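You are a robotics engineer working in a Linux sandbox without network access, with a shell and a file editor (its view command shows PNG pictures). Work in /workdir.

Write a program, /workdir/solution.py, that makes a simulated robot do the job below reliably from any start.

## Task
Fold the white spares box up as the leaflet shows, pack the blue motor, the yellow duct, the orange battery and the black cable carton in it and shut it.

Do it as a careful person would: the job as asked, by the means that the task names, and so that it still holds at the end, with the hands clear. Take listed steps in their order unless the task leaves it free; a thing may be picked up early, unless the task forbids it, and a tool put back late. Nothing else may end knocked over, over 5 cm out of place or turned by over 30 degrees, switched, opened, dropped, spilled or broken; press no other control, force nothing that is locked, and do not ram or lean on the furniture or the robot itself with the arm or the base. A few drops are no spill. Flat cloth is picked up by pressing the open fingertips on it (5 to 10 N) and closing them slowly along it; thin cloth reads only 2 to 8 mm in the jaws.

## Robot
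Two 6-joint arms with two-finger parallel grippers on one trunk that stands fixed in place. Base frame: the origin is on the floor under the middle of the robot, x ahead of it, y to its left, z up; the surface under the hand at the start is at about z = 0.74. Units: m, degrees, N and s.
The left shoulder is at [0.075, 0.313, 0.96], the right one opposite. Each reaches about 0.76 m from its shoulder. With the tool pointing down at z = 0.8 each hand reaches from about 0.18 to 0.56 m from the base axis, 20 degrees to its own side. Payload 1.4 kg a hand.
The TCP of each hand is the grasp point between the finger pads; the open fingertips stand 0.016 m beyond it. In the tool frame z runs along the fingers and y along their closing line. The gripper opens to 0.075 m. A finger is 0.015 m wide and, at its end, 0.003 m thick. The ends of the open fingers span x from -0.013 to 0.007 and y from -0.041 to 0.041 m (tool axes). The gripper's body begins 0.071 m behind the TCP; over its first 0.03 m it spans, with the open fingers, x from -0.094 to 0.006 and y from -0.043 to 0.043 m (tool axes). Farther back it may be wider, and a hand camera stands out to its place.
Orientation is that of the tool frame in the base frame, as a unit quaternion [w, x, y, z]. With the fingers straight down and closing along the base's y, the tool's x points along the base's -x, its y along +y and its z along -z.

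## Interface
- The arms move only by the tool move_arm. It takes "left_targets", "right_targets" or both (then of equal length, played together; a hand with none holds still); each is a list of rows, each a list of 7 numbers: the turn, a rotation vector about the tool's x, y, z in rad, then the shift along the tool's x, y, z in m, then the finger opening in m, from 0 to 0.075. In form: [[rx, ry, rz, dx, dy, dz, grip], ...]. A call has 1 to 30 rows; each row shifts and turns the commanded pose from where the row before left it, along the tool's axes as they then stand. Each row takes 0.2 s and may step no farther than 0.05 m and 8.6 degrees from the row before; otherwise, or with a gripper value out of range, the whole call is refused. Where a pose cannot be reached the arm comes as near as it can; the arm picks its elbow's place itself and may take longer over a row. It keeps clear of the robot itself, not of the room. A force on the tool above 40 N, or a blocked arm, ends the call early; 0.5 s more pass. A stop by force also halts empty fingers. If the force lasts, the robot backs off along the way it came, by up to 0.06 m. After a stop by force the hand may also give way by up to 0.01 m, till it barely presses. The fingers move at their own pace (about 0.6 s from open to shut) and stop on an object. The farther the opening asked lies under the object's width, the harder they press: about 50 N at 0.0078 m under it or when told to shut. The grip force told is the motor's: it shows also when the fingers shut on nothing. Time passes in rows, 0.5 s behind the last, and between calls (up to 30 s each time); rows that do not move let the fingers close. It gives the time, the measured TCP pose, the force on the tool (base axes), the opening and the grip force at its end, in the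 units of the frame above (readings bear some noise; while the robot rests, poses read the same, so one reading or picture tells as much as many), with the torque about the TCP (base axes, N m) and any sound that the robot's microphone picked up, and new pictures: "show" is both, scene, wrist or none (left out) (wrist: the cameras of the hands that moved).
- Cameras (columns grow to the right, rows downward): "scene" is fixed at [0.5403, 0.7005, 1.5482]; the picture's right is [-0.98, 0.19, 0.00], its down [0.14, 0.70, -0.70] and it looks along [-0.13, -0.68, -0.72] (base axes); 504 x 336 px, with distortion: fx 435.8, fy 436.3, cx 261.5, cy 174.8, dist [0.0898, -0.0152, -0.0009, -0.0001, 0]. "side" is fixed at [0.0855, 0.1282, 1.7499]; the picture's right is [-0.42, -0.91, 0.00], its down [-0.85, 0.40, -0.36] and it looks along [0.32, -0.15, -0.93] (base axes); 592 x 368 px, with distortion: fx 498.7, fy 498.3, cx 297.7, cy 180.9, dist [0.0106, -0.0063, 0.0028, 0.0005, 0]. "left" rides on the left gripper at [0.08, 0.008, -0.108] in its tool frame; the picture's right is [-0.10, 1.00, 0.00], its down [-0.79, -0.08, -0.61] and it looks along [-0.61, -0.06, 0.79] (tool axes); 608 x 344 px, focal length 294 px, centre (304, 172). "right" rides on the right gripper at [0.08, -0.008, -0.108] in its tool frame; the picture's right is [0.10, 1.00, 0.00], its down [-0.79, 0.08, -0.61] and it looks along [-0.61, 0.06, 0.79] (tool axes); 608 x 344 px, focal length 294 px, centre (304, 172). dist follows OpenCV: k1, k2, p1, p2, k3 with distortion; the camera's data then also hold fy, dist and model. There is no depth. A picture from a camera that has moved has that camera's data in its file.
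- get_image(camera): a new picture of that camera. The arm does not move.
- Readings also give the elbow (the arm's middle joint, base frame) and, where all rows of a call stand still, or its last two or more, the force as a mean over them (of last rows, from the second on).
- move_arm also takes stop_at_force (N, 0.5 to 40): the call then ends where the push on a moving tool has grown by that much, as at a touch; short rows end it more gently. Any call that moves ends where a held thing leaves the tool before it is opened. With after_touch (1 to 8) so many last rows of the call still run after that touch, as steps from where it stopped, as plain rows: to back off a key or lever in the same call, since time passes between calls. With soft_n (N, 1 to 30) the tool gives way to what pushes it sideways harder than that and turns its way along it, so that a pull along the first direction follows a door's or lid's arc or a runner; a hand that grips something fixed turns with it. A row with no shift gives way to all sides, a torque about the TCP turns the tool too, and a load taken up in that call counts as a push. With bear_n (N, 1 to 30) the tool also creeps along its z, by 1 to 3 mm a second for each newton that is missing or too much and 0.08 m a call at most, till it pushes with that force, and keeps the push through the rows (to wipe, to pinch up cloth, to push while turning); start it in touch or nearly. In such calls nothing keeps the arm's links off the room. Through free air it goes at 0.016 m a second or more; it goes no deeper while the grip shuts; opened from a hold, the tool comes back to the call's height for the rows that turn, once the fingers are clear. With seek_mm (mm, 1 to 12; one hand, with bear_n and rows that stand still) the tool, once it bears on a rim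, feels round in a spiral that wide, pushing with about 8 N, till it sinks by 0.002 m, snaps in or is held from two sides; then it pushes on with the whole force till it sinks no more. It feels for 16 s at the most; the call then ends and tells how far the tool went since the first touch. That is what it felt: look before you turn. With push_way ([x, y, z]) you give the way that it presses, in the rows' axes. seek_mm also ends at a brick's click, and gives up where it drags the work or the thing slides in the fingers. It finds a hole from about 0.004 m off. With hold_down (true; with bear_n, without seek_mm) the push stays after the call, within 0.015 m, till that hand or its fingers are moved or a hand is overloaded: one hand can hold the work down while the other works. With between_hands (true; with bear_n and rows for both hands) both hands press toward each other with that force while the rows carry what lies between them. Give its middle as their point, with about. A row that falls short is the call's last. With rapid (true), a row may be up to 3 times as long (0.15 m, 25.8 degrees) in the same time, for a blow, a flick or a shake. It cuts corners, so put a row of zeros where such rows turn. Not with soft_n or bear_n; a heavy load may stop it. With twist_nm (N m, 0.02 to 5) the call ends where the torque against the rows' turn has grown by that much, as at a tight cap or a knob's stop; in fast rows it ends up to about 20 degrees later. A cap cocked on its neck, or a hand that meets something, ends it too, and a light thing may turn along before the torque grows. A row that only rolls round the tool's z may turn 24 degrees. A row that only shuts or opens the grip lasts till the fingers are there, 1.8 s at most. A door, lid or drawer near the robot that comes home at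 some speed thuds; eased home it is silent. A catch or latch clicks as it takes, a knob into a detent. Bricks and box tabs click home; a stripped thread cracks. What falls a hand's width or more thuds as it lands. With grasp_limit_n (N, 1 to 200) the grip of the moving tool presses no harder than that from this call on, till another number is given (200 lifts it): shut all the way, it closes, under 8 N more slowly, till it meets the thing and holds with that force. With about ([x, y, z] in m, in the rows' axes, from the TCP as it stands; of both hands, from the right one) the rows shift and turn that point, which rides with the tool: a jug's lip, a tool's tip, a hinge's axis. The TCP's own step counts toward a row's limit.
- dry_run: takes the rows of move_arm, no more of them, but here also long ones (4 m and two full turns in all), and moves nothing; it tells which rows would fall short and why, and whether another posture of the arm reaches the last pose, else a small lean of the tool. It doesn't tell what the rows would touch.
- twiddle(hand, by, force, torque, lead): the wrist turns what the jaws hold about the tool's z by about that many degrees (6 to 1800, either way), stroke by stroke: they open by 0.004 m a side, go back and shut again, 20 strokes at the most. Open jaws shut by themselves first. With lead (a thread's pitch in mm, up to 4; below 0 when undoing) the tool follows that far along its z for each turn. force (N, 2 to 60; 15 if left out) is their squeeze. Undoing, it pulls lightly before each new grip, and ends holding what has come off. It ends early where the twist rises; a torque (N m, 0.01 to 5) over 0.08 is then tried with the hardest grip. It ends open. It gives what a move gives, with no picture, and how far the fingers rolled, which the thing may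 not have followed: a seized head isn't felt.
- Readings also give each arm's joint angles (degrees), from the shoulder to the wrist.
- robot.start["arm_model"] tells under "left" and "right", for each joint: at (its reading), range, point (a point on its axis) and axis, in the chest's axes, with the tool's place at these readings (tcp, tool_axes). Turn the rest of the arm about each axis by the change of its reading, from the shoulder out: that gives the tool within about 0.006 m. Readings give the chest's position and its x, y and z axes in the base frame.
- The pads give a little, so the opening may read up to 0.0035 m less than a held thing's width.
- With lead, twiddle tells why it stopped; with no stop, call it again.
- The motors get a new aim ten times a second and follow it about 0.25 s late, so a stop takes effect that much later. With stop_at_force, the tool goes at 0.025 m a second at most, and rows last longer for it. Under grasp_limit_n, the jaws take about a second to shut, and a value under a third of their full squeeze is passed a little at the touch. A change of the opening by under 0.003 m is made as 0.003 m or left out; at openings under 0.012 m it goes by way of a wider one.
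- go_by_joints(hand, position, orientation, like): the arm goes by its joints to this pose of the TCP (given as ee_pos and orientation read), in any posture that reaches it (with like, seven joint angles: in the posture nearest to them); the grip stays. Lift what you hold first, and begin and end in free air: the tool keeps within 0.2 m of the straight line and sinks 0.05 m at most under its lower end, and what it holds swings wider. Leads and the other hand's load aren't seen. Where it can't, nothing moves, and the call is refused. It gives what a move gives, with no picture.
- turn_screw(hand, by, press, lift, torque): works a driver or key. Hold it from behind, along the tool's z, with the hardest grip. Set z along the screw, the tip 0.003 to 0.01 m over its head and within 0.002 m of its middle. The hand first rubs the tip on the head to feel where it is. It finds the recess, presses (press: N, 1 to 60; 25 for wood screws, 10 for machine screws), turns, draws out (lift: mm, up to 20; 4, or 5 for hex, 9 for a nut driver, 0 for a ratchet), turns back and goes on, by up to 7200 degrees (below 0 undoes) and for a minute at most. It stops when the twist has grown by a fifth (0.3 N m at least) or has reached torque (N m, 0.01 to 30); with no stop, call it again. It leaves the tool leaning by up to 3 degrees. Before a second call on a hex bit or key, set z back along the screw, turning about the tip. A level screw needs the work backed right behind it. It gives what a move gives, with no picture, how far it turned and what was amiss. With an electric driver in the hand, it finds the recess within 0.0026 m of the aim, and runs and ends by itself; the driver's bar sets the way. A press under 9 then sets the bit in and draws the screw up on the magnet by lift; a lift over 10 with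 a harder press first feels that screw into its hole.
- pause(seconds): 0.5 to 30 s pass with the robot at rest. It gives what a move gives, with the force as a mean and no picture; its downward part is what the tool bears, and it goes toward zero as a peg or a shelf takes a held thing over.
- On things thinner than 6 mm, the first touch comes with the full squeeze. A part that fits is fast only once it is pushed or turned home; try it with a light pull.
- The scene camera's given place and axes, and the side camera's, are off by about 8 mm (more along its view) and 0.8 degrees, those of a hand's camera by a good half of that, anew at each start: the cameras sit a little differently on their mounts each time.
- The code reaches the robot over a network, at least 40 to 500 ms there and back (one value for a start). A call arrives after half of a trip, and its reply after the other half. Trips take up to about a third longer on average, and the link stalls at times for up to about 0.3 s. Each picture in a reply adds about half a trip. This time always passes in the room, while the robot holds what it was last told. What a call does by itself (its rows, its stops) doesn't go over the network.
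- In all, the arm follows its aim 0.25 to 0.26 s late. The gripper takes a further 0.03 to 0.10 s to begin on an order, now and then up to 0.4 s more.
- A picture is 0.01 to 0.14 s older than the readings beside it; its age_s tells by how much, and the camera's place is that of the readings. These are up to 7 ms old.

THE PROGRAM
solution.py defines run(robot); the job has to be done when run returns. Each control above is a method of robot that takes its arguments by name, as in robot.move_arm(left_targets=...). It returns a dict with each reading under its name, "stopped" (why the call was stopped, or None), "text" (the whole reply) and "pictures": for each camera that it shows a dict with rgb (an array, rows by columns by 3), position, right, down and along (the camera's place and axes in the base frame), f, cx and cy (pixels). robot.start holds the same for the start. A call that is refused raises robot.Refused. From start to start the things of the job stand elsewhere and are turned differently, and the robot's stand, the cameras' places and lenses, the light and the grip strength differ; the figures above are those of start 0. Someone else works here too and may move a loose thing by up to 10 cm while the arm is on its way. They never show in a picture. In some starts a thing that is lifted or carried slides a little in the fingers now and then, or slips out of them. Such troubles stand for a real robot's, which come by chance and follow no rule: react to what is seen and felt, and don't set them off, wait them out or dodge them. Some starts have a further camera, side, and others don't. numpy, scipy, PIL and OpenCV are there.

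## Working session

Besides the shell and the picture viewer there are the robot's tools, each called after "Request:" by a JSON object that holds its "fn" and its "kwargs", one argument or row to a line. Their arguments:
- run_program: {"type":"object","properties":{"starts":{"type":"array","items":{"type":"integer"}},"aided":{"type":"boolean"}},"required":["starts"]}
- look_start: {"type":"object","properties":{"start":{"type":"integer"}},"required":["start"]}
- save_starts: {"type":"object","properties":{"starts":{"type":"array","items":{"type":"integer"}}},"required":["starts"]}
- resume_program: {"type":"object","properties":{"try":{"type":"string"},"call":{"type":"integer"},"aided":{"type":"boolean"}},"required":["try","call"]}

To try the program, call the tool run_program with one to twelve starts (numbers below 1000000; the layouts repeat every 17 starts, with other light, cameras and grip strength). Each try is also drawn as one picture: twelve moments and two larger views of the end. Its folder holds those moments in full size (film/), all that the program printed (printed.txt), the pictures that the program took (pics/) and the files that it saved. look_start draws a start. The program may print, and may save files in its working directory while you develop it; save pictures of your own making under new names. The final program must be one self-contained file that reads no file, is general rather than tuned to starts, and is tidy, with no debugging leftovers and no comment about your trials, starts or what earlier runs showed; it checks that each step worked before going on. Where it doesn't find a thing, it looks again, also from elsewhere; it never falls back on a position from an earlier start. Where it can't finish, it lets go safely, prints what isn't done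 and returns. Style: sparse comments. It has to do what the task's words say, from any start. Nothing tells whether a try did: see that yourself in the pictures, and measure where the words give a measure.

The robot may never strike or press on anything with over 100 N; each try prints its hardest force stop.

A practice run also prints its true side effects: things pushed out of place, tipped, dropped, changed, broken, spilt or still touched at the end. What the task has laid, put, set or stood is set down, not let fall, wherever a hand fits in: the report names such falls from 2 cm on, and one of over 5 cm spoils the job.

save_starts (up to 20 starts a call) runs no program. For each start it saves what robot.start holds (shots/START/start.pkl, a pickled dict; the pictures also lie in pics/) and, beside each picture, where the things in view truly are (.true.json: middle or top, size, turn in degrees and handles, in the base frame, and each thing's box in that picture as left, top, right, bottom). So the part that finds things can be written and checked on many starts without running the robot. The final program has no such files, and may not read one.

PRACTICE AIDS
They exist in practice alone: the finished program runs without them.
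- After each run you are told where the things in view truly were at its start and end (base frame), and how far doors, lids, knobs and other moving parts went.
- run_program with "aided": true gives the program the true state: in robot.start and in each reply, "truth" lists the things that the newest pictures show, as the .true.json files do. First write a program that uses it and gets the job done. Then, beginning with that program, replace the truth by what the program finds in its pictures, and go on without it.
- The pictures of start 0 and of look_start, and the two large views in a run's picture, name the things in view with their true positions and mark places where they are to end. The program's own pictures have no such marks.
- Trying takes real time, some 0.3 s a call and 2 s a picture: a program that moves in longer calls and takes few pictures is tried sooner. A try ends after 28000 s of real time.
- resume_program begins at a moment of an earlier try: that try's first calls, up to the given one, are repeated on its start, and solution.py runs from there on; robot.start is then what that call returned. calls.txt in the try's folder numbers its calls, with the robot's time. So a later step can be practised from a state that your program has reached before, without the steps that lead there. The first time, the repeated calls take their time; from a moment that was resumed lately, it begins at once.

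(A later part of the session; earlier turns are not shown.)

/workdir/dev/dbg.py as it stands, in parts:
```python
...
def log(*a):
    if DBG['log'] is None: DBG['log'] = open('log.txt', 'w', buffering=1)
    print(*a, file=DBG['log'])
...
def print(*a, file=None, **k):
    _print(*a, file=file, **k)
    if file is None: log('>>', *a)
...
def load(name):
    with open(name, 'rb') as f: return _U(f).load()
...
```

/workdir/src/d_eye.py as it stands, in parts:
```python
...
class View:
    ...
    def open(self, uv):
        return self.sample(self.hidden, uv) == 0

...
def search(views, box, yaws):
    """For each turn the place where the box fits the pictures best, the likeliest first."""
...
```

```bash
cd /workdir; cat src/f_survey.py; cat src/d_eye.py
```

```text
# ---- finding the blank, and learning from it where the cameras and the fingertips truly lie ----

HAND_ERROR = np.array([1, 1, 1, 3.5, 1.2, 2, 12, 10, 6, 0.3, 0.4, 0.1, 4, 4, 5, 0.5, 0.5, 0.5])
EYE_ERROR = np.array([8, 8, 12, 0.8, 0.8, 0.8])
PEEPS = [(-40, 90, 190, -30, 20, 0), (0, 150, 120, 0, 10, -30), (20, 70, 130, -80, 10, 0), (-30, 10, 150, -60, 30, 15),
         (-10, 80, 120, 50, 0, -10), (30, 130, 110, -100, 30, 0), (-20, -20, 130, -15, 5, -10), (50, 60, 170, -20, 30, 0)]


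def slid(box, x):
    return box.moved(box.pose @ shift(x[0], x[1], 0) @ turn(Z, x[2]))


def find_blank(views):
    """The flat blank as each fixed camera has it, if any shows it."""
    found = []
    for view in views:
        for box in search([view], Box(spot(400, 0)), range(0, 360, 5))[:3]:
            x, _ = refine([view], lambda x: (slid(box, x), [view.eye]), np.zeros(3), np.array([10., 10, 5]), (6, 4, 2))
            found.append((support(view, slid(box, x))[1].sum(), slid(box, x)))
    score, box = max(found, key=lambda pair: pair[0])
    return box if score > 110 else None


def fingertips(views):
    """The pixels of the two open fingertips, which stand still in the hand's pictures."""
    bright = cv2.GaussianBlur(np.max([view.rgb.max(2) for view in views], axis=0), (0, 0), 0.6)
    tips = []
    for u, v in views[0].pixels(at(views[0].hand.pose(views[0].q), OPEN_TIPS)).astype(int):
        window = cv2.resize(bright[v - 30:v + 40, u - 35:u + 35], None, fx=8, fy=8)
        dark = window < (np.percentile(window[-150:], 10) + np.median(window[:100])) / 2
        labels = cv2.connectedComponents(np.uint8(dark))[1]
        rows, columns = np.nonzero(labels == np.bincount(labels[-1][dark[-1]], minlength=2).argmax())
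        end = (rows > rows.min() + 8) & (rows < rows.min() + 32)
        tips.append(((columns[end].mean() + 0.5) / 8 + u - 35.5, rows.min() / 8 + v - 30.5))
    return np.array(tips)


OPEN_TIPS = np.array([(9.5, -39, 0), (9.5, 39, 0)])


def lined_up(view, box):
    """The camera's pose, tilted and panned so that the blank lies near its edges in the picture."""
    found = edges(view, box)
    shifts = np.array(list(np.ndindex(21, 21))) * 5. - 50
    uv = found.uv + shifts[:, None]
    inside, outside = (view.sample(view.white, uv + s * found.normals) for s in (-5, 5))
    u, v = shifts[np.nan_to_num((inside - outside) / (inside + 20)).clip(-0.2, 0.3).sum(1).argmax()]
    return view.eye @ turn(np.array([v, -u, 0]) / view.focal[0], np.degrees(1))


def calibrate(rig, views, blank):
    told, shares = dict(rig.eyes), {rig.left: slice(3, 21), rig.right: slice(21, 39)}
    own = {hand: [view for view in views if view.hand is hand] for hand in rig.hands}
    tips = {hand: fingertips(own[hand]) for hand in rig.hands}

    def model(x):
        for hand, share in shares.items():
            hand.correct(x[share])
        rig.eyes = {name: eye @ nudge(error) for (name, eye), error in zip(told.items(), x[39:].reshape(-1, 6))}
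        return slid(blank, x), [view.hand.eye(view.q) if view.hand else rig.eyes[view.name] for view in used]

    def tip_misses():
        return np.ravel([2 * (own[hand][0].pixels(OPEN_TIPS, hand.camera) - tips[hand]) for hand in rig.hands])

    sigma = np.r_[20, 20, 3, HAND_ERROR, HAND_ERROR, np.tile(EYE_ERROR, len(told))]
    used = [view for view in views if not view.hand]
    x, _ = refine(used, model, np.zeros(len(sigma)), sigma, (14, 10, 6, 3, 2), tip_misses)
    box = slid(blank, x)
    for hand, share in shares.items():
        for view in own[hand]:
            start = lined_up(view, box)
            refine([view], lambda e: (box, [start @ nudge(e)]), np.zeros(6), np.array([15., 15, 15, 3, 3, 3]), (16, 10, 6, 3))
        weights = [max(support(view, box)[1].sum(), 0) / 100 for view in own[hand]]

        def off(errors):
            hand.correct(errors)
            gone = [inv(view.eye) @ hand.eye(view.q) for view in own[hand]]
            return np.r_[np.ravel([w * np.r_[T[:3, 3] / 4, spin(T)] for T, w in zip(gone, weights)]), errors / HAND_ERROR / 2]

        x[share] = least_squares(off, np.zeros(18), loss='cauchy').x
    used = views
    x, _ = refine(used, model, x, sigma, (8, 5, 3, 2, 2), tip_misses)
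    rig.box = slid(blank, x)
    for hand in rig.hands:
        hand.goal = Way(hand.pose(), hand.grip)
    for view in views:
        view.hide()
    return x


def wide(hand):
    return Way(tool((240, 480 * hand.side, 950), 0, 10), 75)


def survey(rig):
    views = [rig.view(name, rig.robot.start['pictures'][name]) for name in rig.eyes]
    for out in (0, 110):
        rig.travel({h: shift(0, out * h.side, 0) @ wide(h).pose for h in rig.hands})
        views += [rig.view(name) for name in rig.eyes]
        blank = find_blank(views)
        if blank:
            break
    rig.expect(blank, 'the flat box is not to be seen')
    middle = np.clip(at(blank.pose, (0, 45, 0)), (330, -60, TABLE), (410, 60, TABLE))
    for hand in rig.hands:
        for x, y, z, yaw, lean, roll in PEEPS:
            pose = tool(middle + (x, y * hand.side, z), yaw * hand.side, lean, roll * hand.side)
            rig.travel({hand: Way(hand.pose(hand.nearest(pose)), 75), rig.other(hand): wide(rig.other(hand))})
            rig.pause(0.5)
            views.append(rig.view(hand.name))
        views += [rig.view(name) for name in rig.eyes]
    SURVEY(rig, views)
    calibrate(rig, views, blank)
    rig.room = Room(views, rig.box)
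    for name in reversed(KINDS):
        rig.parts[name] = find_part(rig, views, name) or seek(rig, name)
    rig.room = Room(views, rig.box, rig.parts.values())


def seek(rig, name):
    """Looks for a part from more places."""
    for x, y in ((330, 300), (330, -300), (460, 250), (460, -250), (300, 120), (300, -120), (280, 420), (280, -420)):
        hand = rig.left if y > 0 else rig.right
        rig.travel({hand: hand.pose(hand.nearest(tool((x, y, TABLE + 210), 0, 10))), rig.other(hand): wide(rig.other(hand))})
        rig.pause(0.5)
        part = find_part(rig, [rig.view(camera) for camera in (*rig.eyes, hand.name)], name)
        if part:
            return part
    raise Trouble(f'the {name} is not to be seen')


# ---- seeing how the box stands ----

SPANS = {'side': (0, 110), 'ear': (-60, 120), 'wall': (0, 100), 'top': (0, 90), 'lid': (-5, 100), 'wing': (0, 110), 'flap': (-30, 110)}
SPRUNG = [dict(zip(names, angles)) for names, states in ((TOP, [(52, 52, 65), (52, 52, 35), (51, 36, 55), (38, 12, 55)]),
                                                         (FRONT, [(20, 2, 0), (50, 20, 3), (50, 50, 55), (89, 82, 97)])) for angles in states]
LOOKOUTS = [(-60, 230, 165, -25, 15, -12), (-90, 280, 200, -30, 15, -12), (-90, 340, 240, -35, 20, -15), (-90, 420, 240, -45, 25, -15)]


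def lookout(rig, hand, first):
    for x, y, z, yaw, lean, roll in LOOKOUTS[first:]:
        place = (np.clip(rig.box.pose[0, 3] + x, 285, 380), y * hand.side + rig.box.pose[1, 3].clip(-40, 40), TABLE + z)
        q = hand.nearest(tool(place, yaw * hand.side, lean, roll * hand.side))
        if rig.clearance({hand: (q, 0), rig.other(hand): (rig.other(hand).joints(wide(rig.other(hand)).pose), 0)}) > 40:
            break
    return Way(hand.pose(q), 0)


def credit(views, box):
    """For each panel, how many of its edges the pictures bear out, less those that they gainsay, and how many they show."""
    panels, marks = map(np.concatenate, zip(*(support(view, box, 2) for view in views)))
    return np.bincount(panels, marks, len(NAMES)), np.bincount(panels, minlength=len(NAMES))


def borne_out(views, box):
    marks, counts = credit(views, box)
    return marks.sum() / (counts.sum() + 20)


def fitted_box(rig, views, box, radii):
    """The box, moved and bent to fit the pictures."""
    eyes = [view.hand.eye(view.q) if view.hand else rig.eyes[view.name] for view in views]
    loose = [8 if name in rig.doubt else 0.1 if name in rig.fixed else 1.5 for name in box.angles]
    sigma = np.r_[12, 12, 4, loose, np.tile([0.5, 0.5, 0.5, 0.1, 0.1, 0.1], len(views))]

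    def model(x):
        bent = box.bent({name: angle + more for (name, angle), more in zip(box.angles.items(), x[3:])})
        return slid(bent, x), [eye @ nudge(error) for eye, error in zip(eyes, x[17:].reshape(-1, 6))]

    return model(refine(views, model, np.zeros(len(sigma)), sigma, radii)[0])[0]


def sighted(rig, views, guess):
    """The box that fits the pictures best, beginning from a guess, and the share of its edges that they bear out."""
    box = fitted_box(rig, views, guess, (9, 5, 3))
    for name in rig.doubt:
        marks, counts = credit(views, box)
        if marks[NAMES.index(name)] < 0.75 * counts[NAMES.index(name)] + 2:
            bent = [box.bent({name: angle}) for angle in range(*SPANS[name.split()[-1]], 5)]
            best = max(bent, key=lambda box: credit(views, box)[0].sum())
            box = max(box, fitted_box(rig, views, best, (5, 3)), key=lambda box: credit(views, box)[0].sum())
    box = fitted_box(rig, views, box, (2,))
    return box, borne_out(views, box)


def seen_box(rig, views, guess):
    """The same from more guesses: folds may have sprung back, and the box may have been moved."""
    curled = {name for name in ('lid', 'wall top') if name in rig.doubt and guess.angles[name] > 40}
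    guesses = [guess] + [guess.bent(angles) for angles in SPRUNG if curled & set(angles)]
    found = [sighted(rig, views, guess) for guess in guesses]
    for guess in guesses:
        if max(share for _, share in found) < 0.6:
            found += [sighted(rig, views, rough) for rough in search(views, guess, where(guess.pose)[2] + np.arange(-60, 61, 5))[:2]]
    return max(found, key=lambda pair: pair[1])


def approach(rig, ends):
    """Takes hands to where their work begins, and sees that nobody has moved the box meanwhile."""
    rig.travel(ends)
    if not rig.rehearsing and 'moved' not in rig.failed:
        views = [rig.view(name) for name in (*rig.eyes, *(hand.name for hand in ends))]
        PEEKED(rig, views)
        box = fitted_box(rig, views, rig.box, (7, 4, 2))
        x, y, yaw = where(inv(rig.box.pose) @ box.pose)
        if np.hypot(x, y) > 6.5 or abs(yaw) > 2.5 or borne_out(views, box) < 0.1:
            rig.failed = rig.failed + ['moved']
            raise Trouble('the box is not where it was')


def look(rig):
    if rig.rehearsing:
        rig.doubt = ()
        return
    found = []
    for first in (0, 2):
        rig.travel({hand: lookout(rig, hand, first) for hand in rig.hands})
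        rig.pause(0.5)
        views = [rig.view(name) for name in (*rig.eyes, 'left', 'right')]
        found.append(seen_box(rig, views, rig.box))
        found[-1] = LOOKED(rig, views, rig.box, *found[-1]), found[-1][1]
        if found[-1][1] > 0.45:
            break
        rig.doubt = [name for name in NAMES[1:] if name not in rig.fixed]
    box, share = max(found, key=lambda pair: pair[1])
    rig.expect(share > 0.25, 'the box cannot be made out')
    rig.box, rig.doubt = box, ()
    for name in rig.parts:
        rig.parts[name] = find_part(rig, views, name) or rig.parts[name]


# ---- seeing ----

CELL = 4
GRID = np.stack([*np.meshgrid(np.arange(80, 920, CELL), np.arange(-620, 620, CELL), indexing='ij')], -1)


def cell(points):
    """Row and column of the table's grid under the points."""
    index = np.round((np.asarray(points)[..., :2] - GRID[0, 0]) / CELL).astype(int)
    return tuple(np.moveaxis(np.clip(index, 0, np.array(GRID.shape[:2]) - 1), -1, 0))


def lens(picture):
    return frame(np.array([picture[k] for k in ('right', 'down', 'along')]).T, 1000 * np.array(picture['position']))


class View:
    """One picture; eye is the pose of its camera."""

    def __init__(self, name, picture, eye):
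        self.name, self.picture, self.eye = name, picture, eye
        self.rgb = np.asarray(picture['rgb'], np.float32)
        self.white = self.rgb.min(2)
        self.focal = np.array([picture['f'], picture.get('fy', picture['f'])])
        self.hidden = np.zeros(self.white.shape, np.float32)

    def pixels(self, points, eye=None):
        x, y, z = np.moveaxis(at(inv(self.eye if eye is None else eye), points), -1, 0)
        x, y = x / np.maximum(z, 1e-3), y / np.maximum(z, 1e-3)
        k1, k2, p1, p2, k3 = self.picture.get('dist', np.zeros(5))
        r = np.minimum(x * x + y * y, 1.2)
        gain = 1 + r * (k1 + r * (k2 + r * k3)) + 2 * (p1 * y + p2 * x)
        uv = np.stack([x * gain + p2 * r, y * gain + p1 * r], -1) * self.focal + [self.picture['cx'], self.picture['cy']]
        return np.where(z[..., None] > 15, uv.clip(-9e3, 9e3) - 0.5, -1e4)

    def hide(self, more=()):
        """Masks the robot and more clusters of balls."""
        self.hidden[:] = 0
        for balls in [part for hand, q, gap in self.arms for part in hand.body(q, gap)[:2 if hand is self.hand else 7]] + [TRUNK, *more]:
            uv = self.pixels(balls[:, None, :3] + (1.1 * balls[:, None, 3:] + 3) * AROUND).reshape(-1, 2)
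            if (uv[:, 0] > -1e4).sum() > 2:
                cv2.fillConvexPoly(self.hidden, cv2.convexHull(np.int32(uv[uv[:, 0] > -1e4])), 1)

    def sample(self, image, uv):
        return map_coordinates(image, [uv[..., 1], uv[..., 0]], order=1, cval=np.nan)

    def open(self, uv):
        return self.sample(self.hidden, uv) == 0

    def from_above(self, height=0):
        """The picture laid on the table's grid, with NaN where it shows nothing of it."""
        uv = np.float32(self.pixels(np.dstack([GRID, np.full(GRID.shape[:2], TABLE + height)])))
        return np.where(self.open(uv)[..., None], cv2.remap(self.rgb, uv, None, cv2.INTER_LINEAR), np.nan)


AROUND = np.array([unit(np.array(v) - 1) for v in np.ndindex(3, 3, 3)])
Edges = namedtuple('Edges', 'panels points uv normals')


def edges(view, box):
    """Where the picture should step from white card to a cut edge or to the table."""
    eye = view.eye[:3, 3]
    upper = (box.local(eye)[RIM_PANEL, 0, 2] > CARD / 2)[:, None]
    near, far = RIM + CARD * Z * upper, RIM + CARD * Z * ~upper
    points = box.placed(RIM_PANEL, near)
    ray = points - eye
    reach = np.linalg.norm(ray, axis=1)
    across = np.cross(box.placed(RIM_PANEL, near + np.cross(Z, RIM_OUT)) - points, ray)
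    across *= np.sign((across * (box.placed(RIM_PANEL, near + RIM_OUT) - points)).sum(1))[:, None]
    across *= (reach / view.focal[0] / (np.linalg.norm(across, axis=1) + 1e-9))[:, None]
    strip = ((box.placed(RIM_PANEL, far) - points) * across).sum(1) / ((across ** 2).sum(1) + 1e-9)
    inner, outer = (box.hits(eye, points + across * s[:, None]) for s in (np.full(len(RIM), -1.5), strip.clip(0) + 1.5))
    others = np.where(np.arange(len(NAMES))[:, None] == RIM_PANEL, np.inf, np.minimum(inner, outer))
    free = others.min(0) > 1 - 5 / reach
    inner, outer, dark = np.isfinite(inner.min(0)), np.isfinite(outer.min(0)), RIM_CUT & (strip > 0.9)
    first, second = free & inner & (dark | ~outer), free & dark & outer
    panels, flat = np.r_[RIM_PANEL[first], RIM_PANEL[second]], np.r_[near[first], far[second]]
    points, along = box.placed(panels, flat), np.cross(Z, np.r_[RIM_OUT[first], RIM_OUT[second]])
    uv = view.pixels(points)
    normals = (view.pixels(box.placed(panels, flat + along)) - uv)[:, ::-1] * [1, -1]
    normals *= np.sign((normals * (view.pixels(points + np.r_[across[first], -across[second]]) - uv)).sum(1))[:, None]
    normals /= np.linalg.norm(normals, axis=1)[:, None] + 1e-9
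    seen = view.open(uv + 3 * normals) & view.open(uv - 3 * normals) & normals.any(1)
    return Edges(panels[seen], flat[seen], uv[seen], normals[seen])


def steps(view, found, radius):
    """The fall in brightness across each edge, at offsets up to radius, and these offsets."""
    offsets = np.arange(-radius - 1, radius + 1.1, 0.5)
    line = view.sample(view.white, found.uv[:, None] + offsets[:, None] * found.normals[:, None])
    inside, outside = line[:, :-4], line[:, 4:]
    lit = np.clip(3 * inside / np.nanmax(np.c_[line, np.ones(len(line))], 1)[:, None] - 1.4, 0, 1)
    return np.nan_to_num(lit * (inside - outside) / (inside + 20)), offsets[2:-2]


def support(view, box, radius=1.5):
    """How well the picture bears out each edge, from -1 to 1."""
    found = edges(view, box)
    return found.panels, np.clip(steps(view, found, radius)[0].max(1, initial=0) / 0.1 - 1, -1, 1)


def match(view, box, radius):
    """The edges, moved to where the picture has them."""
    found = edges(view, box)
    fall, offsets = steps(view, found, radius + 1)
    best = offsets[(fall * (1 - 0.5 * np.abs(offsets) / (radius + 2))).argmax(1)][:, None]
    peak = np.where(np.abs(offsets - best) < 1.6, fall, 0)
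    weight = (peak - 0.4 * peak.max(1)[:, None]).clip(0) + 1e-9
    moved = found._replace(uv=found.uv + found.normals * ((weight @ offsets) / weight.sum(1))[:, None])
    return Edges(*(column[peak.max(1) > 0.08] for column in moved))


def refine(views, model, x, sigma, radii, extra=tuple):
    """Fits x, which is expected within sigma of zero; model(x) gives the box and the cameras' poses."""
    for radius in radii:
        box, eyes = model(x)
        for view, eye in zip(views, eyes):
            view.eye = eye
        found = [match(view, box, radius) for view in views]

        def misses(x):
            box, eyes = model(x)
            return np.concatenate([((view.pixels(box.placed(e.panels, e.points), eye) - e.uv) * e.normals).sum(1)
                                   for view, eye, e in zip(views, eyes, found)] + [extra(), x / sigma])

        miss = misses(x)
        J = np.array([(misses(x + 0.01 * row) - miss) / 0.01 for row in np.diag(sigma)]).T
        count, step, weight = sum(len(e.uv) for e in found), np.zeros(len(x)), np.ones(len(miss))
        for slack in radius * np.array([1, 0.6, 0.4, 0.3, 0.25, 0.25]):
            weight[:count] = 0.3 / (1 + ((miss + J @ step)[:count] / slack) ** 2) / max(slack, 0.6) ** 2
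            information = J.T @ (J * weight[:, None])
            step = -np.linalg.solve(information, J.T @ (weight * miss))
        x = x + step * sigma
    for view, eye in zip(views, model(x)[1]):
        view.eye = eye
    return x, sigma * np.sqrt(np.diag(np.linalg.inv(information)))


def search(views, box, yaws):
    """For each turn the place where the box fits the pictures best, the likeliest first."""
    maps, rough = [], []
    for view in views:
        white = view.from_above(CARD).min(2)
        table, card = np.nanpercentile(white[30:140, 80:240], [35, 93])
        maps.append(np.float32(np.nan_to_num(np.clip(4 * (white - table) / (card - table + 1) - 1.6, -1, 1))))
    for yaw in yaws:
        turned, score = box.moved(spot(*box.pose[:2, 3], yaw)), 0
        for view, white in zip(views, maps):
            rim, eye, shape = turned.rim(), view.eye[:3, 3], np.zeros((161, 161), np.float32)
            rim = eye + (rim - eye) * (eye[2] - TABLE - CARD) / (eye[2] - rim[:, 2:])
            for k in range(len(NAMES)):
                corners = (rim[RIM_PANEL == k, :2] - box.pose[:2, 3])[:, ::-1] / CELL + 80
                cv2.fillConvexPoly(shape, cv2.convexHull(np.int32(corners.round())), 1)
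            halo = cv2.dilate(shape, np.ones((9, 9))) - shape
            score = score + cv2.filter2D(white, -1, shape / shape.sum() - halo / halo.sum(), borderType=cv2.BORDER_CONSTANT)
        score = np.where((np.abs(GRID - (400, 0)) < (230, 280)).all(2), score, -9)
        rough.append((score.max(), *GRID.reshape(-1, 2)[score.argmax()], yaw))
    return [box.moved(spot(*place)) for _, *place in sorted(rough, reverse=True)]
```

```bash
cd /workdir; ls shots/16/pics; python3 - <<'E'
import json,glob
seen=set()
for f in glob.glob('/workdir/shots/16/pics/*.true.json'):
    for t in json.load(open(f))['things']:
        if t['name'] not in seen and 'spares box ' not in t['name']:
            seen.add(t['name']); print({k:v for k,v in t.items() if k!='box'})
E
cat dev/feas.py
```

```text
000_left.json
000_left.png
000_left.true.json
000_right.json
000_right.png
000_right.true.json
000_scene.json
000_scene.png
000_scene.true.json
000_side.json
000_side.png
000_side.true.json
{'name': 'white spares box', 'centre': [0.336, 0.039, 0.741], 'size': [0.203, 0.118, 0.003], 'yaw': -4.0, 'tilt': 0, 'foot_top_z': [0.74, 0.743]}
{'name': 'blue motor', 'centre': [0.304, 0.344, 0.754], 'size': [0.05, 0.05, 0.028], 'yaw': 138.0, 'tilt': 0, 'foot_top_z': [0.74, 0.768]}
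{'name': 'yellow duct', 'centre': [0.62, 0.385, 0.753], 'size': [0.052, 0.052, 0.026], 'yaw': -30.0, 'tilt': 0, 'foot_top_z': [0.74, 0.766]}
{'name': 'orange battery', 'centre': [0.288, -0.182, 0.75], 'size': [0.068, 0.02, 0.02], 'yaw': 2.0, 'tilt': 0, 'foot_top_z': [0.74, 0.76]}
{'name': 'black cable carton', 'centre': [0.415, -0.197, 0.749], 'size': [0.068, 0.028, 0.018], 'yaw': 71.0, 'tilt': 0, 'foot_top_z': [0.74, 0.758]}
import sys, inspect
argv = sys.argv[1:]; sys.argv = sys.argv[:1]
exec(open('/workdir/dev/fake.py').read().split("\nif __name__")[0])
COUNT = collections.Counter()
class Empty:
    apart = np.full(GRID.shape[:2], 500.); bare = np.ones(GRID.shape[:2], bool); near = 100; right = -600
    def bears(s, p, spare=8): return (p[..., 0] > s.near + spare) & (p[..., 1] > s.right + spare)
    def distance(s, p): return np.full(len(p), 500.)
def fresh(n=13):
    f = Fake(n); rig = RESUMED(f); fake_survey(rig); rig.room = Empty(); rig.parts = {}
    for h in rig.hands: h.goal = wide(h); h.q = h.aim = h.motors = h.joints(h.goal.pose)
    return rig
LAST = {}
_need = Rig.need
def need(self, ease, what):
    if ease < LAST.get('ease', 9):
        fr = [f for f in inspect.stack(0)[1:7] if f.function not in ('move', 'imagine', 'travel', 'close_in', 'lift', 'work', 'press', 'hold_front', 'pinch', 'release', 'haul')]
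        LAST.update(ease=ease, what=f'{what[:18]}@{fr[0].function}:{fr[0].lineno}')
    _need(self, ease, what)
S0 = {}
S1 = dict(zip(SIDES, (9, 9)))
S2 = dict.fromkeys(SIDES, 91) | dict.fromkeys(ears(SIDES[0]) + ears(SIDES[1]), -38)
S3 = S2 | dict.fromkeys(ears(SIDES[0]) + ears(SIDES[1]), 84)
S4 = S3 | {'front wall': 12}
S5 = S3 | dict(zip(FRONT, (89.4, 82, 97)))
S6 = S5 | {'back wall': 45, 'lid': 11}
S7 = S6 | {WINGS[0]: 90}
S8 = S7 | {WINGS[1]: 90}
S9 = S8 | {'back wall': 34, 'lid': 8, 'flap': 52}
def chart(rig, state, skill, ways, xs, ys, yaws, why=True):
    whys = collections.Counter()
    Rig.need = need if why else _need
    _print('      ' + '   '.join(f'yaw {a:<4d}'.ljust(2 * len(ys)) for a in yaws), ' ys', list(ys))
    for x in xs:
        row = []
        for a in yaws:
            cells = ''
            for y in ys:
                best, bw = -9, None
                for how in ways:
                    rig.box = Box(spot(x, y, a), state); LAST.clear()
                    e = rig.rehearse(skill, *how)[0]
                    if e + 1e-3 * LAST.get('ease', 0) > best: best, bw = e + 1e-3 * LAST.get('ease', 0), LAST.get('what')
                    if e >= 1: break
                cells += ' .' if best < 0.1 else ' #' if best > 0.95 else ' %d' % int(best * 10)
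                if best < 0.95: whys[bw] += 1
            row.append(cells)
        _print('%4d' % x, '   '.join(row))
    _print('   ', whys.most_common(5))
CL = ['fingerA']*len(FINGER)+['fingerB']*len(FINGER)+['palm']*len(PALM)+['wrist']*(len(WRIST)+1)+['camera']*len(CAMERA)+['fore']*6
def detail(rig, state, place, skill, how, below=12):
    rig.box = Box(spot(*place), state); out = {}
    def line(): return next(f'{f.function}:{f.lineno}' for f in inspect.stack(0)[2:9] if f.function not in ('move', 'imagine', 'travel', 'close_in', 'lift', 'work', 'press', 'hold_front', 'pinch', 'release', 'haul', 'clearance', 'slack', '<genexpr>', '<lambda>'))
    def rec(k, v, extra=''):
        if v < below:
            k = (line(), k)
            if v < out.get(k, (99,))[0]: out[k] = (round(v, 1), extra)
    _cl, _sl = Rig.clearance, Hand.slack
    def cl(self, postures, working=False):
        B = {h: np.vstack(h.body(*postures.get(h, ()))[:6]) for h in self.hands}; a, b = B.values()
        D = np.linalg.norm(a[:, None, :3] - b[:, :3], axis=2) - a[:, 3:] - b[:, 3] + 8; i, j = np.unravel_index(D.argmin(), D.shape); rec('hands', D.min(), (CL[i], CL[j]))
        a, b = (h.told(*postures.get(h, ()))[28:] * (1,1,1,1.2) for h in self.hands); D = np.linalg.norm(a[:, None, :3] - b[:, :3], axis=2) - a[:, 3:] - b[:, 3]; i, j = np.unravel_index(D.argmin(), D.shape); rec('told', D.min(), (CL[i+28], CL[j+28]))
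        for h in postures:
            P = B[h]; n = 2 * len(FINGER)
            d = from_trunk(P[:, :3]) - 9 - P[:, 3]; rec(h.name + ' plate', d.min(), CL[d.argmin()])
            d = (P[:, 2] - TABLE - P[:, 3])[n:]; rec(h.name + ' table', d.min(), CL[n + d.argmin()])
            d = (self.box.distance(P[:, :3]) - P[:, 3])[n:]; k = d.argmin()
            L = self.box.local(P[n + k, :3]); bs = np.maximum(EXTENT[:, :1] - L[..., :2], L[..., :2] - EXTENT[:, 1:]).clip(0)
            rec(h.name + ' box', d.min(), (CL[n + k], NAMES[((bs ** 2).sum(2) + L[..., 2] ** 2).argmin()]))
        return _cl(self, postures, working)
    def sl(h, way):
        v = _sl(h, way); q = h.joints(way.pose); qb = q + h.bias(way, q)
        rec(h.name + ' joints', v * 3, (q.round(), (qb - q).round())); return v
    Rig.clearance, Hand.slack, Rig.need = cl, sl, lambda *a: None
    rig.rehearse(skill, *how)
    Rig.clearance, Hand.slack, Rig.need = _cl, _sl, _need
    _print(skill.__name__, place, fmt(how))
    for k, v in out.items(): _print('   ', *k, *v)
```

View /workdir/shots/16/pics/000_scene.png

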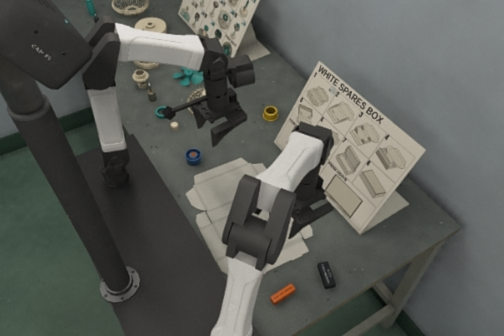

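```bash
cd /workdir; cat > dev/shv.py <<'E'
import glob,re,sys,numpy as np
def nums(s): return np.array([float(v) for v in re.findall(r'-?\d+\.?\d*', s)])
wrap=lambda a:(a+180)%360-180
for f in sorted(sum([glob.glob(f'/workdir/runs/{r}_start*/log.txt') for r in sys.argv[1:]],[])):
    last=None; pend=None
    for l in open(f):
        m=re.search(r'(?:look|  box) (\[[^\]]*\])',l)
        if m:
            p=nums(m[1])
            if pend is not None:
                d=pend[0]-last; d[2]=wrap(d[2]); most=min(1,50/(abs(d[2])+1),110/np.linalg.norm(np.r_[d[:2],0]+1)); g=p-last; g[2]=wrap(g[2])
                print(f.split('/')[3],'cmd',(d*most).round(),'got',g.round(),pend[1]); pend=None
            last=p
        m=re.search(r'move to (\[[^\]]*\]) shove (.*)',l)
        if m: pend=(nums(m[1]),m[2])
E
python3 dev/shv.py 070 071 072 | head -70
```

```text
072_start19 cmd [-111.    2.   -1.] got [-75.   2.  -1.] (120 10)
072_start20 cmd [-35. -49. -25.] got [-19. -35. -17.] (120 10)
072_start21 cmd [-48.  77.  17.] got [-31.  60.  11.] (150 10)
072_start22 cmd [ 70. -45. -18.] got [ 52. -31. -13.] (150 10)
072_start24 cmd [-14. -10. -49.] got [-11.  -1. -24.] (120 0)
072_start24 cmd [ -9. -12. -45.] got [ -2.  -7. -20.] (120 10)
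072_start24 cmd [ -7.  -5. -25.] got [ -4.   0. -12.] (120 10)
072_start24 cmd [ -3.  -5. -12.] got [-1. -1. -4.] (150 10)
072_start24 cmd [-2. -4. -8.] got [-0. -1. -2.] (120 10)
072_start24 cmd [-2. -3. -7.] got [ 0.  0. -1.] (120 10)
072_start24 cmd [-2. -4. -6.] got [ 0.  0. -0.] (120 10)
072_start24 cmd [-2. -4. -6.] got [-1. -0. -0.] (120 10)
072_start24 cmd [-2. -4. -6.] got [ 0. -0. -0.] (120 10)
072_start24 cmd [-2. -3. -5.] got [-0. -0. -0.] (120 10)
072_start24 cmd [-2. -3. -5.] got [ 0.  0. -0.] (120 10)
072_start24 cmd [-2. -3. -5.] got [ 0. -0. -0.] (120 10)
072_start25 cmd [ 65. -12.  -0.] got [49. -8.  0.] (120 10)
072_start26 cmd [ 10.  14. -49.] got [  4.  18. -24.] (120 0)
072_start26 cmd [ 10.   6. -49.] got [  8.   7. -29.] (120 0)
072_start26 cmd [  6.   1. -39.] got [  4.   2. -19.] (120 10)
072_start26 cmd [  2.  -2. -20.] got [  1.   0. -11.] (120 10)
072_start26 cmd [ 2. -2. -9.] got [-0. -1. -1.] (120 10)
072_start26 cmd [ 2. -2. -8.] got [ 0.  0. -1.] (120 10)
072_start26 cmd [ 2. -2. -7.] got [ 0. -0. -0.] (120 10)
072_start26 cmd [ 2. -2. -7.] got [ 0. -0. -0.] (120 10)
072_start26 cmd [ 1. -2. -6.] got [ 0.  0. -0.] (120 10)
072_start26 cmd [ 1. -2. -6.] got [-0. -1. -0.] (120 10)
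072_start26 cmd [ 1. -2. -6.] got [ 0.  0. -0.] (120 10)
072_start26 cmd [ 1. -2. -6.] got [-0. -1. -0.] (120 10)
072_start27 cmd [57. 93.  0.] got [42. 69.  5.] (120 20)
072_start27 cmd [23. 39. -5.] got [24. 30. -4.] (120 20)
072_start33 cmd [ 31. -16.  49.] got [ 4. -3.  4.] (120 10)
072_start33 cmd [ 30. -15.  49.] got [ 3. -6.  8.] (150 0)
072_start33 cmd [ 31. -14.  49.] got [ 6. -8. 12.] (150 0)
072_start33 cmd [ 31. -10.  49.] got [ 11. -11.  21.] (120 0)
072_start33 cmd [33. -4. 48.] got [ 13. -11.  24.] (150 10)
072_start33 cmd [20.  8. 25.] got [ 9.  1. 11.] (150 10)
072_start33 cmd [11.  6. 14.] got [3. 0. 3.] (120 20)
072_start33 cmd [ 7.  6. 12.] got [2. 2. 2.] (120 20)
072_start33 cmd [ 6.  4. 10.] got [ 0. -0.  0.] (120 20)
072_start33 cmd [ 6.  5. 10.] got [0. 0. 0.] (120 20)
072_start33 cmd [6. 5. 9.] got [0. 0. 0.] (120 20)
072_start33 cmd [6. 5. 9.] got [1. 1. 0.] (120 20)
072_start33 cmd [4. 4. 9.] got [-0. -0.  0.] (120 20)
072_start33 cmd [5. 4. 9.] got [ 1. -1.  0.] (120 20)
```

```bash
cd /workdir; head -60 runs/072_start33/log.txt | cut -c1-200; ls runs/072_start33 runs/072_start33/film | head -80 | tr '\n' ' '
```

```text
== 80.6 stage 1 make room | cpu 14
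  box [333.5  41.   -4.5] off [-2.5  2.  -0.5] near/right 192 -272 {'blue motor': [np.float64(0.65)], 'yellow duct': [np.float64(0.57)], 'orange battery': [np.float64(0.68)], 'black cable carton': [np
   blue motor [301.5 345.5  31.5] off [-2.5 -0.8] 0
   yellow duct [617.4 386.3   8.1] off [-2.9  1.6] 0
   orange battery [ 284.8 -179.1    1. ] off [1.1 0.5] -1
   black cable carton [ 411.9 -194.9   71.2] off [1.3 0.7] 0
  80.6 awkward (black cable carton)
  125.5 down [-4.1 -0.4 -1.3] 26.5
  127.9 parked black cable carton [ 464.  -220.    11.2]
== 127.9 stage 2 raise the sides | cpu 32
  127.9 move to [392.  10.  90.] shove (120 10)
  137.5 pressed [-4.   0.4  3.3] [-4.7 -3.1  2.1]
  144.4 look [337.8  38.1  -0.3] share 0.98 off [-0.7  0.2  0.2] 
  144.4 move to [392.  10.  90.] shove (150 0)
  155.2 pressed [-2.8 -1.9  2.5] [-2.8 -0.1  1. ]
  162.2 look [341.1  32.6   7.9] share 0.97 off [-0.2  0.7  0.4] 
  162.2 move to [392.  10.  90.] shove (150 0)
  173.0 pressed [-1.4 -0.   2.3] [-6.8  0.1  1.1]
  180.0 look [347.6  24.7  20.4] share 0.97 off [-0.5  1.   0.8] 
  180.0 move to [392.  10.  90.] shove (120 0)
  190.8 pressed [-2.8 -2.7  2.2] [-2.  -1.5  1.4]
  198.3 look [358.8  13.5  41.6] share 0.97 off [0.1 0.9 0.1] 
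  198.3 move to [392.  10.  90.] shove (150 10)
  209.4 pressed [-1.7  0.4  3.2] [-3.3 -1.5  2.2]
  216.5 look [372.    2.3  65.2] share 0.96 off [0.5 0.4 0.6] 
  216.5 move to [392.  10.  90.] shove (150 10)
  227.2 pressed [-1.9 -2.6  3.4] [-4.8  2.8  2.1]
  234.1 look [381.2   3.3  75.8] share 0.96 off [1.4 1.4 0.3] 
  234.1 raise the sides 0.77
  243.4 pressed [-7.9 -3.9 -0.7]
  251.5 edge [-2.  41.3  1.5] 1.2
  257.6 top [ 2.  17.2  7.4]
  265.5 look [380.9   3.3  75.8] share 0.96 off [0.4 1.4 0.2] LS 1/-0 RS 2/1
>> Trying to raise the sides: the left side still lies flat.
  270.3 look [381.    3.3  75.8] share 0.96 off [0.4 1.3 0.3] 
  270.3 raise the sides 0.75
  279.6 pressed [-7.6 -0.2 -1.2]
  285.9 edge [ 3.1 41.4  1.7] 1.2
  292.0 top [ 2.  18.2  9.6]
  300.2 look [381.1   3.   75.7] share 0.96 off [0.1 1.1 0.1] LS 1/0 RS 2/1
>> Trying to raise the sides: the left side still lies flat.
  305.1 look [381.3   4.   75.8] share 0.96 off [1.1 1.2 0.3] 
  305.1 move to [392.  10.  90.] shove (120 20)
  315.0 pressed [-1.   1.8  4.5] [-6.4  0.   2.9]
  321.7 look [384.6   4.4  78.4] share 0.96 off [0.7 0.8 0.8] 
  321.7 move to [392.  10.  90.] shove (120 20)
  331.9 pressed [-2.3  2.4  4.6] [-7.4  0.3  2.7]
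  338.5 look [386.2   5.9  80.2] share 0.96 off [1.1 1.2 0.7] 
  338.5 move to [392.  10.  90.] shove (120 20)
  348.4 pressed [-3.4  3.7  4.7] [-5.6  1.4  2.4]
  355.1 look [386.5   5.4  80.5] share 0.96 off [ 0.7  0.8 -0. ] 
  355.1 move to [392.  10.  90.] shove (120 20)
  364.6 pressed [-0.   2.1  4.4] [-3.5 -0.3  2.7]
  371.4 look [386.5   5.4  80.7] share 0.96 off [0.7 0.8 0.1] 
  371.4 move to [392.  10.  90.] shove (120 20)
  381.2 pressed [-5.2  3.6  4.6] [-6.2  1.1  2.7]
  388.0 look [386.5   5.4  80.9] share 0.96 off [0.5 1.9 0.4] 
  388.0 move to [392.  10.  90.] shove (120 20)
  397.7 pressed [-3.5  0.7  4.3] [-5.6 -2.   2.8]
  404.4 look [387.5   6.1  81.2] share 0.96 off [1.4 1.  0.6] 
runs/072_start33: calls.txt film film.png log.txt look_00144.4.pkl look_00162.2.pkl look_00180.0.pkl look_00198.3.pkl look_00216.5.pkl look_00234.1.pkl look_00265.5.pkl look_00270.3.pkl look_00300.2.pkl look_00305.1.pkl look_00321.7.pkl look_00338.5.pkl look_00355.1.pkl look_00371.4.pkl look_00388.0.pkl look_00404.4.pkl look_00420.9.pkl look_00437.4.pkl peek_00133.3.pkl peek_00150.9.pkl peek_00168.7.pkl peek_00186.6.pkl peek_00205.2.pkl peek_00222.9.pkl peek_00238.7.pkl peek_00274.9.pkl peek_00310.7.pkl peek_00327.5.pkl peek_00344.0.pkl peek_00360.3.pkl peek_00377.0.pkl peek_00393.4.pkl peek_00410.0.pkl peek_00426.2.pkl pics printed.txt solution.py state_00080.6_56042.pkl state_00127.9_49285.pkl state_00144.4_44893.pkl state_00162.2_45050.pkl state_00180.0_45035.pkl state_00198.3_45356.pkl state_00216.5_45513.pkl state_00234.1_45550.pkl state_00270.3_44870.pkl state_00305.1_44971.pkl state_00321.7_45711.pkl state_00338.5_45707.pkl state_00355.1_45731.pkl state_00371.4_45703.pkl state_00388.0_45753.pkl state_00404.4_45750.pkl state_00420.9_45761.pkl survey.pkl  runs/072_start33/film: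 00_0s.png 01_38s.png 02_111s.png 03_141s.png 04_179s.png 05_223s.png 06_270s.png 07_339s.png 08_360s.png 09_388s.png 10_421s.png 11_441s.png 
```

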